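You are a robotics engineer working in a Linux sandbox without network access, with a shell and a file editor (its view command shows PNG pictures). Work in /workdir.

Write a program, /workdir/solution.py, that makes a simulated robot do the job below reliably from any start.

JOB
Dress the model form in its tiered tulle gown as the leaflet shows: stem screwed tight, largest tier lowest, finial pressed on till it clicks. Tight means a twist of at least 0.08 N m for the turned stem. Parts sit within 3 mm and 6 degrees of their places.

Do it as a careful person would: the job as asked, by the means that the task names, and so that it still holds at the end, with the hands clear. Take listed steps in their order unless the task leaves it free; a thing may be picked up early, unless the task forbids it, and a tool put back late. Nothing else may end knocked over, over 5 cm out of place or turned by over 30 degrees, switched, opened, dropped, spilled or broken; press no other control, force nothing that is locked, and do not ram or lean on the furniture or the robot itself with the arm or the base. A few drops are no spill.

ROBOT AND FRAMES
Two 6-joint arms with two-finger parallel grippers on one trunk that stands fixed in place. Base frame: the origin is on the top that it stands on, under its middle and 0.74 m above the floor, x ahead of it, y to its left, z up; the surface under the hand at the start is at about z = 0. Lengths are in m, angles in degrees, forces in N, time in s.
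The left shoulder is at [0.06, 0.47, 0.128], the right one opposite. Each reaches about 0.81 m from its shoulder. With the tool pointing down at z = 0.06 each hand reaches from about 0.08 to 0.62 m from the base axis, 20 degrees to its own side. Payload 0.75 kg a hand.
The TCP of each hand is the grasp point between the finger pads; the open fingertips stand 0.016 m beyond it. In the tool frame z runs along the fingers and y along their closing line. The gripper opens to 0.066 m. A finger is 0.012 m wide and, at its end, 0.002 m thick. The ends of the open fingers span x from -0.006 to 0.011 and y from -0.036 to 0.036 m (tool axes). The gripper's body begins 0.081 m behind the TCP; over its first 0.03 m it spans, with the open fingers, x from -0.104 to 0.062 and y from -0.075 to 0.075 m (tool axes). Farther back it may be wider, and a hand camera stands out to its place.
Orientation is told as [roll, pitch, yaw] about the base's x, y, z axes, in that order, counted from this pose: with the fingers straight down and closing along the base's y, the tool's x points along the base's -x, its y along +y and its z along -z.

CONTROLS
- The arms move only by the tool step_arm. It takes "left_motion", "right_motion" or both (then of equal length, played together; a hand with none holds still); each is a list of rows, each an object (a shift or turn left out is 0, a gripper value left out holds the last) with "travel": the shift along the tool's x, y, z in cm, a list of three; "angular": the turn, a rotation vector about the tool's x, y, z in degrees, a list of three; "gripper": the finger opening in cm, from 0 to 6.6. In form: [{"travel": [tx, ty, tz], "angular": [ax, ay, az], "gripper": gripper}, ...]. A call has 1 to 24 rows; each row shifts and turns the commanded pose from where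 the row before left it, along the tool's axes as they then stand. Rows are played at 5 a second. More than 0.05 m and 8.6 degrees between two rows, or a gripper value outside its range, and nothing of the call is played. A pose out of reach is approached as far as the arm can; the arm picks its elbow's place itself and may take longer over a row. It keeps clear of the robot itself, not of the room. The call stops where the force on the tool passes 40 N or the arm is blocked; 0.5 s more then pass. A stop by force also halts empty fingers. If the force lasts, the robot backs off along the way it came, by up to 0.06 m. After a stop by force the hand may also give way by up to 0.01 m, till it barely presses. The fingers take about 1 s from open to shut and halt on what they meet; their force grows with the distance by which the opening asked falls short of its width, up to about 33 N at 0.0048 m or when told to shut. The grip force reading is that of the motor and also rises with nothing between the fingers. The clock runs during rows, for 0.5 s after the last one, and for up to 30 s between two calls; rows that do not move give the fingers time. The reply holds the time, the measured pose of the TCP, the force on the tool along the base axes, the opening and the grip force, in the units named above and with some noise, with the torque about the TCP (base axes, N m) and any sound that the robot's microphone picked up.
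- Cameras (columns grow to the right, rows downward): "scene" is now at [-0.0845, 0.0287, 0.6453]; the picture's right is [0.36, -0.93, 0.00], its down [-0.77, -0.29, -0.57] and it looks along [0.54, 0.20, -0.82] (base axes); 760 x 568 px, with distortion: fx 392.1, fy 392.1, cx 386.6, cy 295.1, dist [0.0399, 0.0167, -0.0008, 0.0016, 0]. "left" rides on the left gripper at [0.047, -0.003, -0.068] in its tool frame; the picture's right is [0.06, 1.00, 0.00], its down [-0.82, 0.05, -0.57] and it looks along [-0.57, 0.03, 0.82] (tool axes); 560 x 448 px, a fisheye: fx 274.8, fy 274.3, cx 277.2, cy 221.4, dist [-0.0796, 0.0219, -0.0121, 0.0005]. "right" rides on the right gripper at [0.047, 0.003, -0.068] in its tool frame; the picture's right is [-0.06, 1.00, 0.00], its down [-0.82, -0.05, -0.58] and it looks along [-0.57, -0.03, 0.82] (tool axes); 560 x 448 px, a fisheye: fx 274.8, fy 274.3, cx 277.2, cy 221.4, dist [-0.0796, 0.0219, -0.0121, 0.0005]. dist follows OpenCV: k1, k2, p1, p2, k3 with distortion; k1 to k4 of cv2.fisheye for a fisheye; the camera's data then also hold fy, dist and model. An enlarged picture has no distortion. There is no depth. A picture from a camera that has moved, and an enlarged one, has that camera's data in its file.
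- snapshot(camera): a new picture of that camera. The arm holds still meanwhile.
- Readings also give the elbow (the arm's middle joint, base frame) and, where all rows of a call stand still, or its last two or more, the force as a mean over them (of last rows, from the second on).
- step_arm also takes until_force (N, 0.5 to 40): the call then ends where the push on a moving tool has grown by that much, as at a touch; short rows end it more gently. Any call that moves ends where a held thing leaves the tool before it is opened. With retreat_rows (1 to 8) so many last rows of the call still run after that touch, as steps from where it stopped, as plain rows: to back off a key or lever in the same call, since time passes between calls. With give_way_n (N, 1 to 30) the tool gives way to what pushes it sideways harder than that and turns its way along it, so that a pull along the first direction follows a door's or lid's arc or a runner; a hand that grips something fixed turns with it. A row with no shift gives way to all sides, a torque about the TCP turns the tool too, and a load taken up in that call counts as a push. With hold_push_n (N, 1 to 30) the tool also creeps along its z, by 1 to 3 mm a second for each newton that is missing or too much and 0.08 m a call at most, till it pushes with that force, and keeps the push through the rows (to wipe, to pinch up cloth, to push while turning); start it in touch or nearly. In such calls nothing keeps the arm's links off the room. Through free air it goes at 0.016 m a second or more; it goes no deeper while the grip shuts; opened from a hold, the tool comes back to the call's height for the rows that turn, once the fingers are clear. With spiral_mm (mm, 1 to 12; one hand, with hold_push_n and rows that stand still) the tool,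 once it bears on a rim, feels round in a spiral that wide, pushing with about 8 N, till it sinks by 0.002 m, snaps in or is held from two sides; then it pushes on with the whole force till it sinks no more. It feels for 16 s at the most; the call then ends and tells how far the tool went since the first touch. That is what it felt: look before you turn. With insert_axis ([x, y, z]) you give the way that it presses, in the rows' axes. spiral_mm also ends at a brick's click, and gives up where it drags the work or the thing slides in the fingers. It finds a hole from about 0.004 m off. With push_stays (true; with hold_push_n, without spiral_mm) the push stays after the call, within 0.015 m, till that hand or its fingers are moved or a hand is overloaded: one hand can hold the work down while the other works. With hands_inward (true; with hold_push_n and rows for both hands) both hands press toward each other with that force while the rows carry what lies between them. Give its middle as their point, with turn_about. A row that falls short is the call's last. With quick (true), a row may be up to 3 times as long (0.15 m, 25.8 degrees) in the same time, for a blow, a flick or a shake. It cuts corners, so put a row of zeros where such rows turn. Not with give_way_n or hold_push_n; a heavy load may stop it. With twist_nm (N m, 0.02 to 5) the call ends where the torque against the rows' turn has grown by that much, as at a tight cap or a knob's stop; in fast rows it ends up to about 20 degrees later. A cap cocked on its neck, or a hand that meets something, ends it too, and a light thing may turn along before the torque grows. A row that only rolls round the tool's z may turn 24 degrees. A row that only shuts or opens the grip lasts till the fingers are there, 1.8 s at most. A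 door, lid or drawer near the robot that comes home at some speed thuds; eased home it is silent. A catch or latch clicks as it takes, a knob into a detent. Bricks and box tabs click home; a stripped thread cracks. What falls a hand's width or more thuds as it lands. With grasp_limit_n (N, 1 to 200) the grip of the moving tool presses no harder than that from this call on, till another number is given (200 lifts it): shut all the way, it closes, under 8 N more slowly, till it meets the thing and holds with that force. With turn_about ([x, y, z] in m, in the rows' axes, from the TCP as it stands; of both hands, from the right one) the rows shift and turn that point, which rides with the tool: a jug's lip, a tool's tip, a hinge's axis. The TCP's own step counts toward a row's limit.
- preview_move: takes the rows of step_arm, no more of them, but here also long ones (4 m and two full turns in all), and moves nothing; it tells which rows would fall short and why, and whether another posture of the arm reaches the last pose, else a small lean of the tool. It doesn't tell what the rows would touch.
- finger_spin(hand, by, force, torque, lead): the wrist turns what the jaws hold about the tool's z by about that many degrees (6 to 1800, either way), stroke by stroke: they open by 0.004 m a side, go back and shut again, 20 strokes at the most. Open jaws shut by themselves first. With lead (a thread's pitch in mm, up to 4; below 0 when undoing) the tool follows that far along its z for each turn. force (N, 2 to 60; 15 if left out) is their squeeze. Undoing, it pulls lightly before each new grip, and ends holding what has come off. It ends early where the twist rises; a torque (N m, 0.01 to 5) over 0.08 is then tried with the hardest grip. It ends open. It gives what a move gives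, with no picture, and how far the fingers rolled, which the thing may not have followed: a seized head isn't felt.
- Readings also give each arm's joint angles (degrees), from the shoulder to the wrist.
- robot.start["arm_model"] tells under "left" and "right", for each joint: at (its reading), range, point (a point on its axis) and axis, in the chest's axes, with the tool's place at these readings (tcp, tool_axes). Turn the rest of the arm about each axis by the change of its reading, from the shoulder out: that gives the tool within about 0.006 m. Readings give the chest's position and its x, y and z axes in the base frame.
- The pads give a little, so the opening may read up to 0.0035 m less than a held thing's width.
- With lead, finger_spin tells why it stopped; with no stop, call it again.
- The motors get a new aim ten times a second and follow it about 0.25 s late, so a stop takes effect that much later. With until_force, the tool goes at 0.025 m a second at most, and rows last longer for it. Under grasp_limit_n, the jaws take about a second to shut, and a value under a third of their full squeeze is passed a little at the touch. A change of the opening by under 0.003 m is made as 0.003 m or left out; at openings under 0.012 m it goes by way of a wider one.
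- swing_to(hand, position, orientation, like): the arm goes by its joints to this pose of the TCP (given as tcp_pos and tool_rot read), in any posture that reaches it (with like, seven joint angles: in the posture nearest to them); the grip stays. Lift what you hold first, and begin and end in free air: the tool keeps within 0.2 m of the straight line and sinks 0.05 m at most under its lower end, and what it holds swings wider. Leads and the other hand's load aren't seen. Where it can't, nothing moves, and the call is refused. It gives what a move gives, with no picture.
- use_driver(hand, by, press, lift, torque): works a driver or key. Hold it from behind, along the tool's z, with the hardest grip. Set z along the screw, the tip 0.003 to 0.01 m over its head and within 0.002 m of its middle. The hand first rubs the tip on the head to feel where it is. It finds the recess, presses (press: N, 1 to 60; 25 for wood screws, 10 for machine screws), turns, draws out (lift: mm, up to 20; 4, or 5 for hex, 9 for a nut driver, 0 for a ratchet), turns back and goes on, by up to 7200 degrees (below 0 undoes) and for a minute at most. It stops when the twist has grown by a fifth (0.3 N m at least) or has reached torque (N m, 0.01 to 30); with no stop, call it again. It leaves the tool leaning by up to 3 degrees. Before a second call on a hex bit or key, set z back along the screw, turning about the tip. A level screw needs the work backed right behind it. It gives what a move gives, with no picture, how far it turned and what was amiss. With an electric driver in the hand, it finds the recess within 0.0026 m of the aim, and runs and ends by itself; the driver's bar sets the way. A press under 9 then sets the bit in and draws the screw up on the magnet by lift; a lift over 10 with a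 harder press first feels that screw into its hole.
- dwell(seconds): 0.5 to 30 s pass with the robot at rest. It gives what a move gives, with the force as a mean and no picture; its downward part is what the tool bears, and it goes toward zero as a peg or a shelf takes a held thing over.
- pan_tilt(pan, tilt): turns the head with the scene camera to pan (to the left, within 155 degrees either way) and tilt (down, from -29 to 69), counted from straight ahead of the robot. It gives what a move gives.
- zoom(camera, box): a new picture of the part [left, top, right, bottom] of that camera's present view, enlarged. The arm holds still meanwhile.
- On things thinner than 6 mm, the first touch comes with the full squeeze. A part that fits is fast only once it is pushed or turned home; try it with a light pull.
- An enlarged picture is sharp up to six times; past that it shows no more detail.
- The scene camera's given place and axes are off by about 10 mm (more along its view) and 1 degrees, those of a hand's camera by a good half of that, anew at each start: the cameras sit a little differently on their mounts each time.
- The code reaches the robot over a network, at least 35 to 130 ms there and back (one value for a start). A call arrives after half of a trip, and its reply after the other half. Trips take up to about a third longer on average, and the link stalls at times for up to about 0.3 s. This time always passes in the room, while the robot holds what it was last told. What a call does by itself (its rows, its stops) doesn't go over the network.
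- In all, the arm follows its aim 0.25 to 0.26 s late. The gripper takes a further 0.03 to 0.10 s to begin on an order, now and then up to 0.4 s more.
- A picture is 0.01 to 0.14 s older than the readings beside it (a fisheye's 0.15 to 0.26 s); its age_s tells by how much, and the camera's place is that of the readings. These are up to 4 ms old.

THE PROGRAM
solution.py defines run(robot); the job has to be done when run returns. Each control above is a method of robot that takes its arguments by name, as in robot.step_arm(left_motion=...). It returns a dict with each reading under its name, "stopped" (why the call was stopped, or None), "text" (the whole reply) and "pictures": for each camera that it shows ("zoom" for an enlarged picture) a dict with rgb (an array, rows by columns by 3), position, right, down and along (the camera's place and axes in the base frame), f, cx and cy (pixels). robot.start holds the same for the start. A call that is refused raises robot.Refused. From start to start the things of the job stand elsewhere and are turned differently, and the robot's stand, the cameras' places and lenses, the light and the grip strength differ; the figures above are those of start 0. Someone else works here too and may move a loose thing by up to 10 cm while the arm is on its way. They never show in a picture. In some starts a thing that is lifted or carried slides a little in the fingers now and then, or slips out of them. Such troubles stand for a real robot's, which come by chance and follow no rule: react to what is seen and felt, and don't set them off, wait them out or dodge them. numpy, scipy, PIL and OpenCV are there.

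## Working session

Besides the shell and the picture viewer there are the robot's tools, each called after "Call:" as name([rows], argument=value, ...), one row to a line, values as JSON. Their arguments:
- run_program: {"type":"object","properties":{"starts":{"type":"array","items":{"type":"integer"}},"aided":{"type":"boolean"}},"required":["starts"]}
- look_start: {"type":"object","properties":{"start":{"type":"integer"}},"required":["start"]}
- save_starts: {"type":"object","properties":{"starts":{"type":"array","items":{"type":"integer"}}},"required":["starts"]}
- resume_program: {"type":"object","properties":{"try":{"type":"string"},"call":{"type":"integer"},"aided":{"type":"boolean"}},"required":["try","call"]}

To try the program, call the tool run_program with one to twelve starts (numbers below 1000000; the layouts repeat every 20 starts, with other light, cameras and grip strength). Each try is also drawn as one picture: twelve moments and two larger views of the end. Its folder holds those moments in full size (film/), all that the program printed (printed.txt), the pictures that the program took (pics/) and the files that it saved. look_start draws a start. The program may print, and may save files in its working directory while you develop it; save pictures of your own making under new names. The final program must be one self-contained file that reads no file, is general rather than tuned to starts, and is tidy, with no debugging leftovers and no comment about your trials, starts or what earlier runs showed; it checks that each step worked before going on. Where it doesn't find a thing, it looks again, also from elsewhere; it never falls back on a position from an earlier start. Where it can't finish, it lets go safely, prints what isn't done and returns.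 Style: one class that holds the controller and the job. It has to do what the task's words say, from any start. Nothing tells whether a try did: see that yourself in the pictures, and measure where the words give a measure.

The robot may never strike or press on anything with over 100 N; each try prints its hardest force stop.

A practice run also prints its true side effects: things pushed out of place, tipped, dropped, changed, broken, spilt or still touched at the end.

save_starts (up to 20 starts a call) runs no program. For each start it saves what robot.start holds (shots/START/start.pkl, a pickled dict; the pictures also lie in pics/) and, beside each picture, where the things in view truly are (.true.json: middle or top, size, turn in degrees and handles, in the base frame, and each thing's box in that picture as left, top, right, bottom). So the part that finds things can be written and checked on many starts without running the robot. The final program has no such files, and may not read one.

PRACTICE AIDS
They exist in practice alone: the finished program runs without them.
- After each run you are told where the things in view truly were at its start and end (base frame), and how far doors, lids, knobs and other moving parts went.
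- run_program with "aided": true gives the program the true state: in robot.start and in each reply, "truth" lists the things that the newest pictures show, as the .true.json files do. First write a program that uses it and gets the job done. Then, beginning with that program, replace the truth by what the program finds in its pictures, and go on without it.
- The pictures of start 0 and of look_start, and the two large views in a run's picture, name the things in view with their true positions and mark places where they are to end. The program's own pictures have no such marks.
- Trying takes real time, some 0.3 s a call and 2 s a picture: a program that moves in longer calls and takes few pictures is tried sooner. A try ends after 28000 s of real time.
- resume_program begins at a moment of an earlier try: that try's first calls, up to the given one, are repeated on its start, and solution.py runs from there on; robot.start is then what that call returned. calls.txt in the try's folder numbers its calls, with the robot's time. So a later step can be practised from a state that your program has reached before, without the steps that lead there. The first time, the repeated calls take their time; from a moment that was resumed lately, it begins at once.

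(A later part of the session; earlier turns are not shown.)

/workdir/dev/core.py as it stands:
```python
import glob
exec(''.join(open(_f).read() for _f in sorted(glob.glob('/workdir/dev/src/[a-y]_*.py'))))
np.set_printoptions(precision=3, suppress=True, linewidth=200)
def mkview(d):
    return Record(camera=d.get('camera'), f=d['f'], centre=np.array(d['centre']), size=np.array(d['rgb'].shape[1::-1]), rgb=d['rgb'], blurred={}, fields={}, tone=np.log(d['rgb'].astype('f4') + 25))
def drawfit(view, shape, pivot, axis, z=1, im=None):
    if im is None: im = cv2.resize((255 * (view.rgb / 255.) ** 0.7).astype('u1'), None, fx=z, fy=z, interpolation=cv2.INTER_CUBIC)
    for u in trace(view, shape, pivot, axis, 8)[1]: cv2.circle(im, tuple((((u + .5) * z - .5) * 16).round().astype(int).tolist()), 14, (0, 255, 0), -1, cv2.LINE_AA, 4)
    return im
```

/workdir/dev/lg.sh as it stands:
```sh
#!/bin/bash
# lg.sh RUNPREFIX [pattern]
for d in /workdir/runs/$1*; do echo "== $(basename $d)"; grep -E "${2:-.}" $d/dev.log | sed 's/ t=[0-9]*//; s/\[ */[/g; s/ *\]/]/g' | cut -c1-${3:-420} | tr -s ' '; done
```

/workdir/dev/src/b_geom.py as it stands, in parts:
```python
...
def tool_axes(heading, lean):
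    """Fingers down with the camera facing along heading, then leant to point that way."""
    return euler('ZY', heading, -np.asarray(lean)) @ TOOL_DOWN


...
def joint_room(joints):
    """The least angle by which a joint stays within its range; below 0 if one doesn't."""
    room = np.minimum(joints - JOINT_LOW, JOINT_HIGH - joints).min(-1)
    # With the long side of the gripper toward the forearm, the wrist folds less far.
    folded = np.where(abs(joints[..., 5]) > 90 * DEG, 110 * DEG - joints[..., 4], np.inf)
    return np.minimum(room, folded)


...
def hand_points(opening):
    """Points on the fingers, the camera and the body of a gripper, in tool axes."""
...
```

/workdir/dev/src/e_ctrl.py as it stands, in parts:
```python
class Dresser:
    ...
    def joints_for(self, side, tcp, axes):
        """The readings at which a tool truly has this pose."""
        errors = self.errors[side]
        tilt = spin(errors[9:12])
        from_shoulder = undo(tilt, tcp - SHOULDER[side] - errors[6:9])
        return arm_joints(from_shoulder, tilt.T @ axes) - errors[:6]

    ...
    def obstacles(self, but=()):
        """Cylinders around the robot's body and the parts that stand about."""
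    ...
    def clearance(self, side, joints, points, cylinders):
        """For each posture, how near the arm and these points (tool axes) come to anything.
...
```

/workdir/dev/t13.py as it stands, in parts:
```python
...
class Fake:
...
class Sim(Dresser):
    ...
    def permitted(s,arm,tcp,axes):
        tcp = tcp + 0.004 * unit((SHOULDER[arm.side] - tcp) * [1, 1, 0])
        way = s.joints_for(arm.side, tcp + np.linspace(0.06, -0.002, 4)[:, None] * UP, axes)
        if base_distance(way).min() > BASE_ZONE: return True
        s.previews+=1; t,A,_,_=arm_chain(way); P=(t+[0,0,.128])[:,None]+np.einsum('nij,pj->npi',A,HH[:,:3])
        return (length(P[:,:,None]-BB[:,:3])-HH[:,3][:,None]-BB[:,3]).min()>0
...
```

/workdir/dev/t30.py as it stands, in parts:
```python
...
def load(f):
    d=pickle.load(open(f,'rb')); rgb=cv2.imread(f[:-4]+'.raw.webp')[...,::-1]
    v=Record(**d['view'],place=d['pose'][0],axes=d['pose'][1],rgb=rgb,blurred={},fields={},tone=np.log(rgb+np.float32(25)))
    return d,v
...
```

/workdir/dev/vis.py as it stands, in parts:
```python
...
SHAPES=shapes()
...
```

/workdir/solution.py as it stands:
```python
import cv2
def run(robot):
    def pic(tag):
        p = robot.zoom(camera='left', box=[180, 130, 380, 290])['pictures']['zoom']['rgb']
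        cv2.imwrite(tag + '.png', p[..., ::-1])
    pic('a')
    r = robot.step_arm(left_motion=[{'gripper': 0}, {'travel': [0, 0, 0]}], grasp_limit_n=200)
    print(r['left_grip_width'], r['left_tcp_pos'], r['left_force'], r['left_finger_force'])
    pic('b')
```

```bash
cd /workdir/dev && cat > t34.py <<'EOF'
from t13 import *
def load_state(path):
    d=pickle.load(open(path,'rb')); d.pop('n'); d.pop('truth')
    D=Sim(Fake(pickle.load(open('/workdir/shots/0/start.pkl','rb')))); D.__dict__.update(d); D.worst=9
    for p in D.parts.values(): p.shape=SHAPES[p.name]
    return D
if __name__=='__main__':
    D=load_state('/workdir/runs/041_start110/states/849.pkl'); p=D.parts['finial']; print(p.pivot,p.axis,np.degrees(np.arctan2(p.axis[1],p.axis[0])))
    arm=D.arms['left']; cyl=D.obstacles([p])
    print('lean\\head',' '.join(f'{h:4d}' for h in range(-180,180,15)))
    for l in (-50,-38,-30,-20,-10,0,10,20,30,40,52):
        row=[]
        for h in range(-180,180,15):
            ax=tool_axes(h*DEG,l*DEG); tcp=p.pivot-PINCH*ax[:,2]; q=D.joints_for('left',tcp,ax); qh=D.joints_for('left',tcp+.05*UP,ax)
            if joint_room(q)<2*DEG or joint_room(qh)<0: row.append('   j'); continue
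            room=D.clearance('left',q[None],hand_points(.038),cyl)[0]
            row.append(f"{room*1000:3.0f}"+('b' if not D.permitted(arm,tcp,ax) else ' '))
        print(f'{l:8d} ',' '.join(row))
EOF
python3 t34.py
```

```text
[0.123 0.355 0.009] [-0.226 -0.924 -0.309] -103.74054861810723
lean\head -180 -165 -150 -135 -120 -105  -90  -75  -60  -45  -30  -15    0   15   30   45   60   75   90  105  120  135  150  165
     -50  -64b -64b -64b -64b -64b -53  -20   -9   -9   -9   -9   -9b  -9b  -9b -14b -48b -64b -64b    j    j    j    j    j -64b
     -38  -34b -34b -34b -34b -34b -34  -19    8   15    9    5    5b   5b   3b -14b -34b -34b -42b    j    j    j    j    j -37b
     -30  -15b -15b -15b -15b -15b -15b -15    9   14    8    4b   4b   4b   3b -13b -15b -15b -34b    j    j    j    j    j -30b
     -20  -10b   0b   1b  -0b   2b   2b   4    9   13b   8b   3b   2b   2b   2b   1b   0b -13b -35b -37b -36b    j -40b -40b -30b
     -10  -10b   0b   1b   0b  -6b   0b   3b   8b  13b   7b   3b  -0b  -6b   0b   1b   0b -13b -34b -37b -36b    j -41b -40b -30b
       0   -8b   0b   1b  -1b -13b -14b   3b   7b  10b   7b   0b -16b -10b  -1b   1b   0b -12b -32b -34b    j    j -27b -40b -26b
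      10  -10b   0b   1b  -1b -12b -32b -18b  -6b  -3b  -9b -23b -30b -10b  -1b   1b   0b -12b -32b -19b    j    j    j -23b -30b
      20  -10b   0b   1b  -1b -13b -34b -35b -25b    j -29b -41b -30b -10b  -1b   1b  -0b -13b -17b    j    j    j    j  -3b -18b
      30   -5b   1b   1b  -5b -19b -34b    j    j    j    j    j -28b -16b  -4b  -4b  -4b  -5b    j    j    j    j    j    j   2b
      40    2b   2b -12b -12b -19b -37b    j    j    j    j    j -37b -20b -20b -20b -20b    j    j    j    j    j    j    j   4b
      52    3b   3b -14b -36b -36b -47b    j    j    j    j    j    j    j    j    j    j    j    j    j    j    j    j    j    j
```

```bash
cd /workdir && ctx(){ grep -n 'PRINT Setback' runs/$1/dev.log | cut -d: -f1 | while read n; do echo "--- $1 line $n"; sed -n "$((n-${2:-6})),$((n+${3:-12}))p" runs/$1/dev.log | sed 's/ t=[0-9]*//; s/\[ */[/g' | cut -c1-210 | tr -s ' '; done; }; ctx 041_start115 8 6;  ctx 041_start113 3 0; grep -h "guesses large 0" runs/041_start113/dev.log | tail -1;  bash dev/lg.sh 041 'LOWER' 30 | awk '/==/{printf "\n%s ",$2} !/==/{if ($5>4.4|| $5!=$5+0) printf "%s:%s ",substr($3,1,4),$5}'
```

```text
--- 041_start115 line 201
[539] MOVE choker left from [312. 187. 4.] FORM [296. 83. 255.] lean -30.0 -30.0 
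[541] fit left choker r15 pw 0.56 at [312.3 186.7 4.4] mv [-0.1 -0.1 0.4] tilt 4.1 dt 4.1
[546] settle 0.8 z 2.4 -0.8,-0.8,-0.2:1 -0.2,1.3,-1.4:0 -1.1,0.3,-0.9:0 -0.2,-0.3,0.2:0
[549] fit left choker r8 pw 0.52 at [311.8 188.2 30.9] mv [0.1 0.6 0.6] tilt 4.2 dt 4.2
[549] picked load [-0. 0.3 15.2] F [-0.55 0.09 -2.33] w 23.0 ff 22.8
[552] fit left choker r8 pw 0.48 at [295.5 82. 290.1] mv [-0.5 -0.7 -1.5] tilt 9.7 dt 10.4
[553] fit left ruff r6 pw 0.46 at [296.1 83.3 250.8] mv [-0. -0.1 3. ] tilt 1.4 dt 1.4
[553] LOWER choker left exc 
[553] PRINT Setback: the left arm does not reach
[554] MOVE choker left from [312. 187. 4.] to [350. 360. 4.] lean -30.0 -30.0 
[557] fit left choker r8 pw 0.55 at [350.2 358.6 37.6] mv [-1.4 0. 1.2] tilt 10.5 dt 10.4
[562] fit left choker r15 pw 0.68 at [351.5 360. 4.5] mv [0.2 0.1 0.5] tilt 1.1 dt 1.1
[564] CHECKPOINT choker
[565] fit scene ruff r8 pw 0.55 at [290.7 82.6 252.8] mv [-5.5 -0.7 4.9] tilt 2.7 dt 2.7
[566] MOVE choker left from [352. 360. 4.] FORM [296. 83. 255.] lean 10.0 10.0 
--- 041_start113 line 137
[508] fit scene finial r4 pw 0.75 at [266.3 348.7 12. ] mv [-1.2 -1.1 2.1] tilt 90.1 dt 0.0
[508] MOVE large left from [411. 268. 78.] FORM [307. 98. 126.] lean 10.0 10.0 
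[510] fit left large r15 pw 0.57 at [411.6 268.2 77.3] mv [0.5 -0. -0.7] tilt 0.4 dt 0.4
[514] PRINT Setback: the large tier is not in the fingers
[533 t=438]   guesses large 0 [(154, [454.0, 324.0, 78.0]), (9, [433.0, 37.0, 78.0])]

041_start102 
041_start103 stem:12.8 
041_start104 
041_start105 
041_start108 
041_start109 
041_start110 
041_start111 bodi:7.0 
041_start113 
041_start114 stem:13.0 
041_start115 chok:exc 
041_start116 
```

```bash
cd /workdir; ls; ls dev dev/src; wc -l dev/src/*.py; cat dev/build.sh
```

```text
dev
pics
runs
shots
solution.py
start0
view
dev:
__pycache__
build.sh
core.py
dims.json
drift.py
e1.py
e2.py
e3.py
e4.py
e40.py
e41.py
e5.py
e6.py
fm.py
full.py
grid.py
harness.py
harness_old.py
items.pkl
kin.py
kin0.py
lg.sh
lib0.py
logmont.py
mont.py
mv1.py
mv2.py
mv3.py
mv4.py
prof.py
q.py
res5.pkl
src
src_bak1
src_bak2
src_bak3
src_bak4
t1.py
t10.py
t11.py
t12.py
t13.py
t14.py
t15.py
t16.py
t17.py
t18.py
t19.py
t2.py
t20.py
t3.py
t30.py
t31.py
t32.py
t33.py
t34.py
t4.py
t5.py
t6.py
t7.py
t8.py
t9.py
tab.py
tiles.py
vis.py
x1.py
x10.py
x11.py
x12.py
x13.py
x14.py
x2.py
x3.py
x4.py
x5.py
x6.py
x7.py
x8.py
x9.py

dev/src:
a_head.py
b_geom.py
c_vision.py
d_colour.py
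e_ctrl.py
f_find.py
g_job.py
z_run.py
  171 dev/src/a_head.py
  192 dev/src/b_geom.py
  188 dev/src/c_vision.py
   63 dev/src/d_colour.py
  425 dev/src/e_ctrl.py
  151 dev/src/f_find.py
  479 dev/src/g_job.py
    4 dev/src/z_run.py
 1673 total
#!/bin/bash
# build.sh [experiment.py]  -> solution.py
cd /workdir
if [ -n "$1" ]; then cat dev/src/[a-y]_*.py dev/harness.py "$1" > solution.py; else cat dev/src/[a-z]_*.py > solution.py; fi
python3 -c "import ast;ast.parse(open('/workdir/solution.py').read())" && wc -l solution.py
```

```bash
cd /workdir/dev/src; cat a_head.py b_geom.py
```

```text
"""Dresses the model form in its tiered tulle gown.

The head camera finds the parts, the hand cameras measure them by fitting their outlines, and the
same measurements calibrate both arms. Lengths are in m and angles in radians, except in the table
of parts, which is in mm.
"""
from types import SimpleNamespace as Record

import cv2
import numpy as np
from scipy.optimize import linear_sum_assignment
from scipy.spatial import ConvexHull
from scipy.spatial.transform import Rotation

DEG = np.pi / 180
UP = np.array([0.0, 0.0, 1.0])

# ---------------------------------------------------------------------------------- the robot
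SHOULDER = {'left': np.array([0.06, 0.47, 0.128]), 'right': np.array([0.06, -0.47, 0.128])}
UPPER_ARM = np.array([0.05955, 0.0, 0.3])
FOREARM = 0.3
HAND = 0.2
PINCH = 0.015  # the fingers taper, so they hold this far beyond the TCP
WIDE_OPEN = 0.066
GRIP_FORCE = 22
TOUCH = 9  # a force that friction in the joints doesn't explain
BASE_ZONE = 0.235  # nearer to an arm's base than this, the robot may bar its gripper
LEAD = np.array([0.6, 6, 1.5, 0.6, 0.6, 0.6])  # how fast a command runs ahead to take up friction
TOOL_DOWN = np.diag([-1.0, 1.0, -1.0])
JOINT_LOW = np.array([-150, -95, 34, -165, 12, -168]) * DEG
JOINT_HIGH = np.array([150, 66, 174, 165, 122, 168]) * DEG
PARKED = {'left': np.array([8, -25, 105, 0, 100, 0]) * DEG,
          'right': np.array([-3, -20, 105, 0, 95, 0]) * DEG}
LEANS = np.array([-38, -30, -20, -10, 0, 10, 20, 30, 40, 52])
SLANTS = np.unique([LEANS - 90, LEANS, LEANS + 90]) * DEG  # of the fingers against a part's axis
ENDWISE = len(SLANTS)  # one more way to hold a short part that lies: by its two ends
# Upright cylinders (x, y, radius, top) around the head's pole and the bases of the arms.
BODY = [(0.0, 0.0, 0.055, 0.8)] + [
    (x, y, radius, top) for x, y, _ in SHOULDER.values()
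    for radius, top in ((0.108, 0.01), (0.088, 0.035), (0.072, 0.08), (0.05, 0.17))]
# How far off the robot may be. A hand: six joint zeros, then shift and turn of the arm's base
# and of the camera on its mount. The left base defines the frame that everything is kept in.
DOUBT = {
    'left': np.r_[0, .3, .3, 4, 3, 3, 0, 0, .7, .2, .2, 0, 6, 6, 6, .4, .4, .4],
    'right': np.r_[2, .3, .3, 4, 3, 3, 10, 10, .7, .2, .2, 0, 6, 6, 6, .4, .4, .4],
    'scene': np.r_[np.zeros(12), 15, 15, 20, 1.5, 1.5, 1.5]}
DOUBT_UNITS = np.repeat([DEG, DEG, 0.001, DEG, 0.001, DEG], 3)


# ---------------------------------------------------------------------------------- the parts
def peg(z):
    return [(6, z, 'rs'), (6, z + 10, 'rs'), (4, z + 12, 'r'), (0, z + 12, '')]


def tier(label, radius, top, base):
    drop = top - 16
    return Record(
        label=label, pivot=top - 2, ball=26, rings=[(16.33, top - 15.2)],
        profile=[(0, 0, ''), (radius, 0, ''), (15.92, drop, 's'), (15.92, top - 0.8, 'rs'),
                 (15.14, top, 'r')] + peg(top),
        body=[(radius + 2, 0), (0.93 * radius, 0.35 * drop), (0.74 * radius, 0.62 * drop),
              (0.5 * radius, 0.84 * drop), (16, top)], colours=['black'], tilts=[0],
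        hull=[(radius, 0.35 * drop), (0.9 * radius, 0.62 * drop), (0.7 * radius, 0.84 * drop),
              (0.46 * radius, drop), (16, top + 12)],
        grip=top - 9, width=32, mouth=top - 22, base=base, slide=12)


# In the order of the leaflet. Heights count from a part's bottom.
# profile: (radius, height, marks) from the bottom up; 'r' marks a rim that shows as an edge and
#   's' a side, up to the next row, that shows in silhouette. rings: thin bright lines.
# pivot, ball: height of the point that tells its position, and radius of a close look round it.
# body: (radius, height) round what has its colours. tilts: how it can rest, the usual way first.
# hull: (radius, top) of cylinders that enclose it. grip, width: where it is held.
# mouth: where its hole begins. slide: how far that goes over the peg below it.
# base: the height of its bottom over the table when it is on the form.
SHAPES = {
    'foot': Record(
        label='foot', pivot=16, ball=62, rings=[],
        profile=[(0, 0, ''), (53.9, 0, 'rs'), (53.9, 10, 'rs'), (48.1, 16, ''), (3.5, 20, 's'),
                 (3.5, 31.8, 'rs'), (2.9, 32.4, 'r'), (0, 32.4, '')],
        body=[(54, 0), (54, 10), (48, 16)], colours=['black'], tilts=[0],
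        hull=[(54, 20), (4, 33)], grip=25, width=7, mouth=0, base=0, slide=0),
    'stem': Record(
        label='turned stem', pivot=26, ball=33, rings=[],
        profile=[(0, 8, ''), (4.05, 8, ''), (4.05, 0, 'r'), (12.75, 0, 'rs'), (13.6, 1.1, 'rs'),
                 (13.6, 12.1, 'rs'), (11.9, 15.4, 'rs'), (13.6, 18, 'rs'), (13.6, 38.9, 'rs'),
                 (12.75, 40, 'r')] + peg(40),
        body=[(13.6, 0), (13.6, 40)], colours=['brown'], tilts=[90, 0],
        hull=[(14, 52)], grip=26, width=27, mouth=0, base=20, slide=12.5),
    'cage': Record(
        label='hoop cage', pivot=60, ball=26, rings=[],
        profile=[(0, 42, ''), (16.1, 42, 's'), (16.1, 63.2, 'rs'), (15.3, 64, 'r')] + peg(64),
        body=[(56, 0), (48, 18), (34, 32), (16, 64)], colours=['pale'], tilts=[0],
        hull=[(56, 18), (48, 32), (34, 46), (16, 76)],
        grip=55, width=32, mouth=40, base=20, slide=12),
    'largest': tier('largest tier', 80, 100, 6),
    'large': tier('large tier', 75, 80, 48),
    'medium': tier('medium tier', 64, 67, 83),
    'small': tier('small tier', 51, 53, 119),
    'sash': Record(
        label='satin sash', pivot=14, ball=26, rings=[(17.1, 0.9), (17.1, 14.7)],
        profile=[(0, 0, ''), (17.05, 0, 's'), (17.05, 15, 's'), (16.05, 16, 'r')] + peg(16),
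        body=[(17, 0), (17, 16)], colours=['purple'], tilts=[0, 90],
        hull=[(17, 28)], grip=8, width=34, mouth=0, base=172, slide=12),
    'bodice': Record(
        label='bodice', pivot=66, ball=48, rings=[],
        profile=[(0, 12, ''), (6.3, 12, ''), (6.3, 0, 'r'), (15.5, 0, 'r'), (22, 42, ''),
                 (12, 52, 's'), (12, 52.9, 'r'), (7.5, 52.9, 'rs'), (7.5, 71, 'rs'),
                 (6.25, 72.1, 'r'), (2.93, 72.1, 'rs'), (2.93, 79.05, 'rs'), (2, 80, 'r'),
                 (0, 80, '')],
        body=[(16, 0), (22, 42), (7.5, 71), (3, 80)], colours=['purple', 'pale'],
        tilts=[0, 82, 112], hull=[(26, 50), (8, 80)],
        grip=61, width=15, mouth=0, base=188, slide=12),
    'ruff': Record(
        label='neck ruff', pivot=7, ball=22, rings=[],
        profile=[(7.88, 0, 'rs'), (27, 0, ''), (12.05, 3.5, 'rs'), (12.05, 11, 'r'),
                 (7.88, 11, 'r'), (7.88, 0, '')],
        body=[(28, 0), (12, 11)], colours=['black'], tilts=[0],
        hull=[(29, 4), (12, 11)], grip=7.5, width=24, mouth=0, base=240.7, slide=19),
    'choker': Record(
        label='pearl choker', pivot=4, ball=20, rings=[],
        profile=[(7.9, 0, 'rs'), (11.6, 0, ''), (11.6, 5, ''), (9.65, 8.1, 'r'), (7.9, 8.1, 'r'),
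                 (7.9, 0, '')],
        body=[(11.5, 2), (11.5, 6), (9.5, 0)], colours=['pale'], tilts=[0],
        hull=[(12, 8)], grip=3.5, width=23, mouth=0, base=251.3, slide=8.7),
    'finial': Record(
        label='finial', pivot=13, ball=21, rings=[],
        profile=[(0, 8, ''), (3.28, 8, ''), (3.28, 0, 'r'), (9.44, 0, 'rs'), (9.88, 1.1, 's'),
                 (9.88, 12, 'rs'), (4.9, 15, 'rs'), (4.9, 16, 'rs'), (7.41, 20, 'rs'),
                 (4.9, 24.5, 'r'), (0, 26, '')],
        body=[(10, 0), (10, 12), (7.4, 20), (4.9, 24.5)], colours=['brown'], tilts=[90, 0],
        hull=[(10, 26)], grip=7.5, width=20, mouth=0, base=260, slide=8)}
# How parts look in their places. From near by, the foot's gold line shows, and the neck and its
# pin show through ruff and choker. probes: a ring on the part and one on the pale neck, whose
# lightness tells that the part is there.
IN_PLACE = {
    'foot': dict(
        profile=[(0, 0, ''), (53.9, 0, 'rs'), (53.9, 10, 'rs'), (48.1, 15.2, ''), (0, 20, '')],
        rings=[(46.85, 15.6)]),
    'ruff': dict(
        profile=[(0, 0, ''), (27, 0, ''), (12.1, 3.2, 'rs'), (12.1, 11, 'r'), (7.88, 11, 'r'),
                 (7.5, 11, 's'), (7.5, 18.1, 'rs'), (6.25, 19.2, 'r'), (2.9, 19.2, 'rs'),
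                 (2.9, 26.1, 'rs'), (2, 27.1, 'r'), (0, 27.1, '')],
        probes=[(12, 6.5), (5, 19.2)]),
    'choker': dict(
        profile=[(0, -11, ''), (27, -11, ''), (12.15, -7.5, 'rs'), (12.15, 0.5, 'r'),
                 (11.6, 0.6, ''), (11.6, 5, ''), (9.62, 8.1, 'r'), (7.8, 8.1, 'r'), (6.25, 8.7, ''),
                 (2.88, 8.7, 'rs'), (2.88, 15.6, 'rs'), (2, 16.66, 'r'), (0, 16.66, '')],
        probes=[(11.3, 2), (5, 8.7)])}
WORN = {name: Record(**{**vars(shape), **IN_PLACE.get(name, {})}) for name, shape in SHAPES.items()}
FLAT = ('ruff', 'choker')
UNFASTENED = {'stem': 0.0045, 'finial': 0.0015}  # how high these stand till screwed or pressed
FINIAL_KNOB = 17
HEM = 0.08
THREAD_LEAD = 0.0015
TIGHT, FIRM = 0.135, 0.18  # the least and the wanted twist as read (N m); 0.025 of it is friction
# Middle and spread of lightness, red over green and blue over green (logarithms), against wood.
COLOURS = {'wood': ((0, 0, 0), (0.25, 0.04, 0.05)),
           'shade': ((-0.35, -0.03, 0.05), (0.2, 0.035, 0.05)),
           'black': ((-0.42, -0.18, 0.245), (0.3, 0.05, 0.06)),
           'brown': ((-0.42, 0.09, 0.04), (0.22, 0.055, 0.08)),
           'pale': ((0.4, -0.12, 0.12), (0.25, 0.05, 0.06)),
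           'purple': ((-0.1, 0.08, 0.65), (0.35, 0.11, 0.17))}
# The stretch of table that is searched: its middle and half its size.
TABLE_MIDDLE, TABLE_REACH = np.array([0.28, 0.18, 0.02]), np.array([0.28, 0.5])


class Setback(Exception):
    """A step did not work out."""


# ---------------------------------------------------------------------------------- geometry
def length(vectors):
    return np.linalg.norm(vectors, axis=-1)


def unit(vectors):
    return vectors / np.maximum(length(vectors)[..., None], 1e-15)


def spin(vectors):
    return Rotation.from_rotvec(vectors).as_matrix()


def euler(order, *angles):
    angles = np.stack(np.broadcast_arrays(*angles), -1)
    rotations = Rotation.from_euler(order, angles.reshape(-1, len(order))).as_matrix()
    return rotations.reshape(*angles.shape[:-1], 3, 3)


def apply(rotations, vectors):
    return np.einsum('...ij,...j->...i', rotations, vectors)


def undo(rotations, vectors):
    return np.einsum('...ji,...j->...i', rotations, vectors)


def angle_between(a, b):
    return np.arctan2(length(np.cross(a, b)), np.sum(a * b, -1))


def align(a, b):
    """The least rotation that turns direction a into b."""
    about = unit(np.cross(a, b) + np.cross(a, [1e-8, 2e-8, 3e-8]))
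    return spin(about * angle_between(a, b)[..., None])


def tool_axes(heading, lean):
    """Fingers down with the camera facing along heading, then leant to point that way."""
    return euler('ZY', heading, -np.asarray(lean)) @ TOOL_DOWN


def arm_chain(joints):
    """TCP, tool axes, wrist and elbow, told from the shoulder."""
    turn, lift, bend, twist, pitch, roll = np.moveaxis(joints, -1, 0)
    elbow = euler('ZY', turn, lift) @ UPPER_ARM
    forearm = euler('ZY', turn, lift + bend)
    wrist = elbow + FOREARM * forearm[..., 2]
    axes = forearm @ euler('ZYZ', twist, pitch, roll)
    return wrist + HAND * axes[..., 2], axes, wrist, elbow


def arm_joints(tcp, axes):
    """The inverse of arm_chain. Out of reach, the arm is stretched toward the pose."""
    wrist = tcp - HAND * axes[..., 2]
    upper, span = length(UPPER_ARM), length(wrist)
    kink = np.arctan2(UPPER_ARM[0], UPPER_ARM[2])
    at_shoulder = np.clip((upper ** 2 + span ** 2 - FOREARM ** 2) / (2 * upper * span), -1, 1)
    at_elbow = np.clip((upper ** 2 + FOREARM ** 2 - span ** 2) / (2 * upper * FOREARM), -1, 1)
    turn = np.arctan2(wrist[..., 1], wrist[..., 0])
    lift = np.arctan2(length(wrist[..., :2]), wrist[..., 2]) - np.arccos(at_shoulder) - kink
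    bend = np.pi - np.arccos(at_elbow) + kink
    rest = np.swapaxes(euler('ZY', turn, lift + bend), -1, -2) @ axes
    return np.stack([turn, lift, bend, np.arctan2(rest[..., 1, 2], rest[..., 0, 2]),
                     np.arccos(np.clip(rest[..., 2, 2], -1, 1)),
                     np.arctan2(rest[..., 2, 1], -rest[..., 2, 0])], -1)


def joint_room(joints):
    """The least angle by which a joint stays within its range; below 0 if one doesn't."""
    room = np.minimum(joints - JOINT_LOW, JOINT_HIGH - joints).min(-1)
    # With the long side of the gripper toward the forearm, the wrist folds less far.
    folded = np.where(abs(joints[..., 5]) > 90 * DEG, 110 * DEG - joints[..., 4], np.inf)
    return np.minimum(room, folded)


def posture_cost(joints):
    """How awkward postures are: a joint near its limit, or the wrist turned far."""
    cramped = np.maximum(1 - joint_room(joints) / (15 * DEG), 0)
    return 2 * cramped ** 2 + 0.15 * joints[..., 5] ** 2 + 0.3 * joints[..., 3] ** 2


def base_distance(joints):
    """How far the body of a gripper is from the foot of its arm."""
    tcp, axes, _, _ = arm_chain(joints)
    return length(tcp - 0.08 * axes[..., 2] + 0.113 * UP)


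def pose_steps(path):
    """The shifts and turns (degrees) along a path of joint angles, each in the tool's axes."""
    tcp, axes, _, _ = arm_chain(path)
    turns = Rotation.from_matrix(np.swapaxes(axes[:-1], 1, 2) @ axes[1:])
    return undo(axes[:-1], np.diff(tcp, axis=0)), turns.as_rotvec(degrees=True)


def motion_rows(path):
    return [{'travel': (100 * shift).tolist(), 'angular': turn.tolist()}
            for shift, turn in zip(*pose_steps(path))]


def hand_points(opening):
    """Points on the fingers, the camera and the body of a gripper, in tool axes."""
    points = [(x, side * (opening / 2 + y), z) for side in (-1, 1)
              for z, half, thick in ((0.016, 0.005, 0.003), (-0.005, 0.01, 0.012),
                                     (-0.03, 0.014, 0.022), (-0.055, 0.018, 0.03))
              for x in (-half, max(half, 0.011)) for y in (0, thick)]
    points += [(x, y, -0.066) for x in (0.035, 0.056) for y in (-0.015, 0.015)]
    points += [(x, y, z) for x in np.linspace(-0.104, 0.062, 7)
               for y in np.linspace(-0.075, 0.075, 6) for z in (-0.081, -0.125)
               if z > -0.1 or abs(y) > 0.07 or not -0.1 < x < 0.06]
    points += [(x, y, -0.17) for x in (-0.04, 0.04) for y in (-0.04, 0.04)]
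    return np.array(points)


def lowest_point(tcp, axes, opening):
    return tcp[..., 2] + (axes[..., 2, :] @ hand_points(opening).T).min(-1)


def on_axis(shape, pivot, axis, height):
    """The point of a part's axis at a height (mm) over its bottom."""
    return pivot + axis * (height - shape.pivot) / 1000


def grasp(shape, slant=0):
    """How a part is held: at which height (mm) and width, and how far beyond the TCP."""
    if slant == ENDWISE:
        top = shape.hull[-1][1]
        return Record(height=top / 2, width=top / 1000, beyond=PINCH - 0.003)
    return Record(height=shape.grip, width=shape.width / 1000, beyond=PINCH)


def opening_for(width):
    return min(width + 0.018, WIDE_OPEN)


def grasp_point(shape, pivot, axis, grip, axes):
    """Where the TCP is when it holds a part."""
    return on_axis(shape, pivot, axis, grip.height) - grip.beyond * axes[..., 2]


def approaches(shape, axis):
    """For each slant, tool axes that are turned about a part's axis in several ways."""
    slanted = tool_axes(0, SLANTS)[:, None]
    if abs(axis[2]) > 0.95:
        return align(UP, axis) @ euler('ZY', np.arange(36) * 10 * DEG, 0) @ slanted
    level = unit(np.cross(UP, axis))
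    rolls = np.add.outer([0, 180], [0, -8, 8, -15, 15, -22, 22]).ravel() * DEG
    axes = np.c_[np.cross(level, axis), level, axis] @ euler('ZY', rolls, 0) @ slanted
    if grasp(shape, ENDWISE).width > WIDE_OPEN - 0.01:
        return axes
    headings = np.arctan2(level[1], level[0]) + np.repeat([0, np.pi], 7)
    leans = np.tile([-35, -27, -20, -10, 10, 22, 35], 2) * DEG
    return np.vstack([axes, [tool_axes(headings, leans)]])


def ring_points(shape, rings, axis, count):
    """Points on rings (radius, height) around a part's axis, told from its pivot."""
    around = np.arange(count) * 2 * np.pi / count
    points = [(r * np.cos(a), r * np.sin(a), z - shape.pivot) for r, z in rings for a in around]
    return np.array(points) @ align(UP, axis).T / 1000


def resting_height(shape, axis):
    """The height of a part's pivot when it rests on the table."""
    return -ring_points(shape, shape.body, axis, 20)[:, 2].min()


def middle_of(shape, pivot, axis):
    return on_axis(shape, pivot, axis, np.mean(shape.body, 0)[1])


def hull_points(shape, pivot, axis):
    return pivot + ring_points(shape, [(shape.hull[0][0], 0)] + shape.hull, axis, 10)


def hull_cylinders(shape, pivot, axis):
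    """Upright cylinders (x, y, radius, top) that enclose a part."""
    if axis[2] > 0.95:
        return [(*pivot[:2], r / 1000, on_axis(shape, pivot, UP, z)[2]) for r, z in shape.hull]
    levels = [(shape.hull[0][0], 0)] + shape.hull
    balls = [(on_axis(shape, pivot, axis, z), r / 1000) for r, z in levels]
    return [(*middle[:2], r, middle[2] + r) for middle, r in balls]


def gap(points, cylinders):
    """The distance of each point from the nearest cylinder; below 0 inside one."""
    x, y, radius, top = np.array(cylinders, 'f4').T
    points = points.astype('f4')[..., None]
    beside = np.hypot(points[..., 0, :] - x, points[..., 1, :] - y) - radius
    return np.maximum(beside, points[..., 2, :] - top).min(-1)
```

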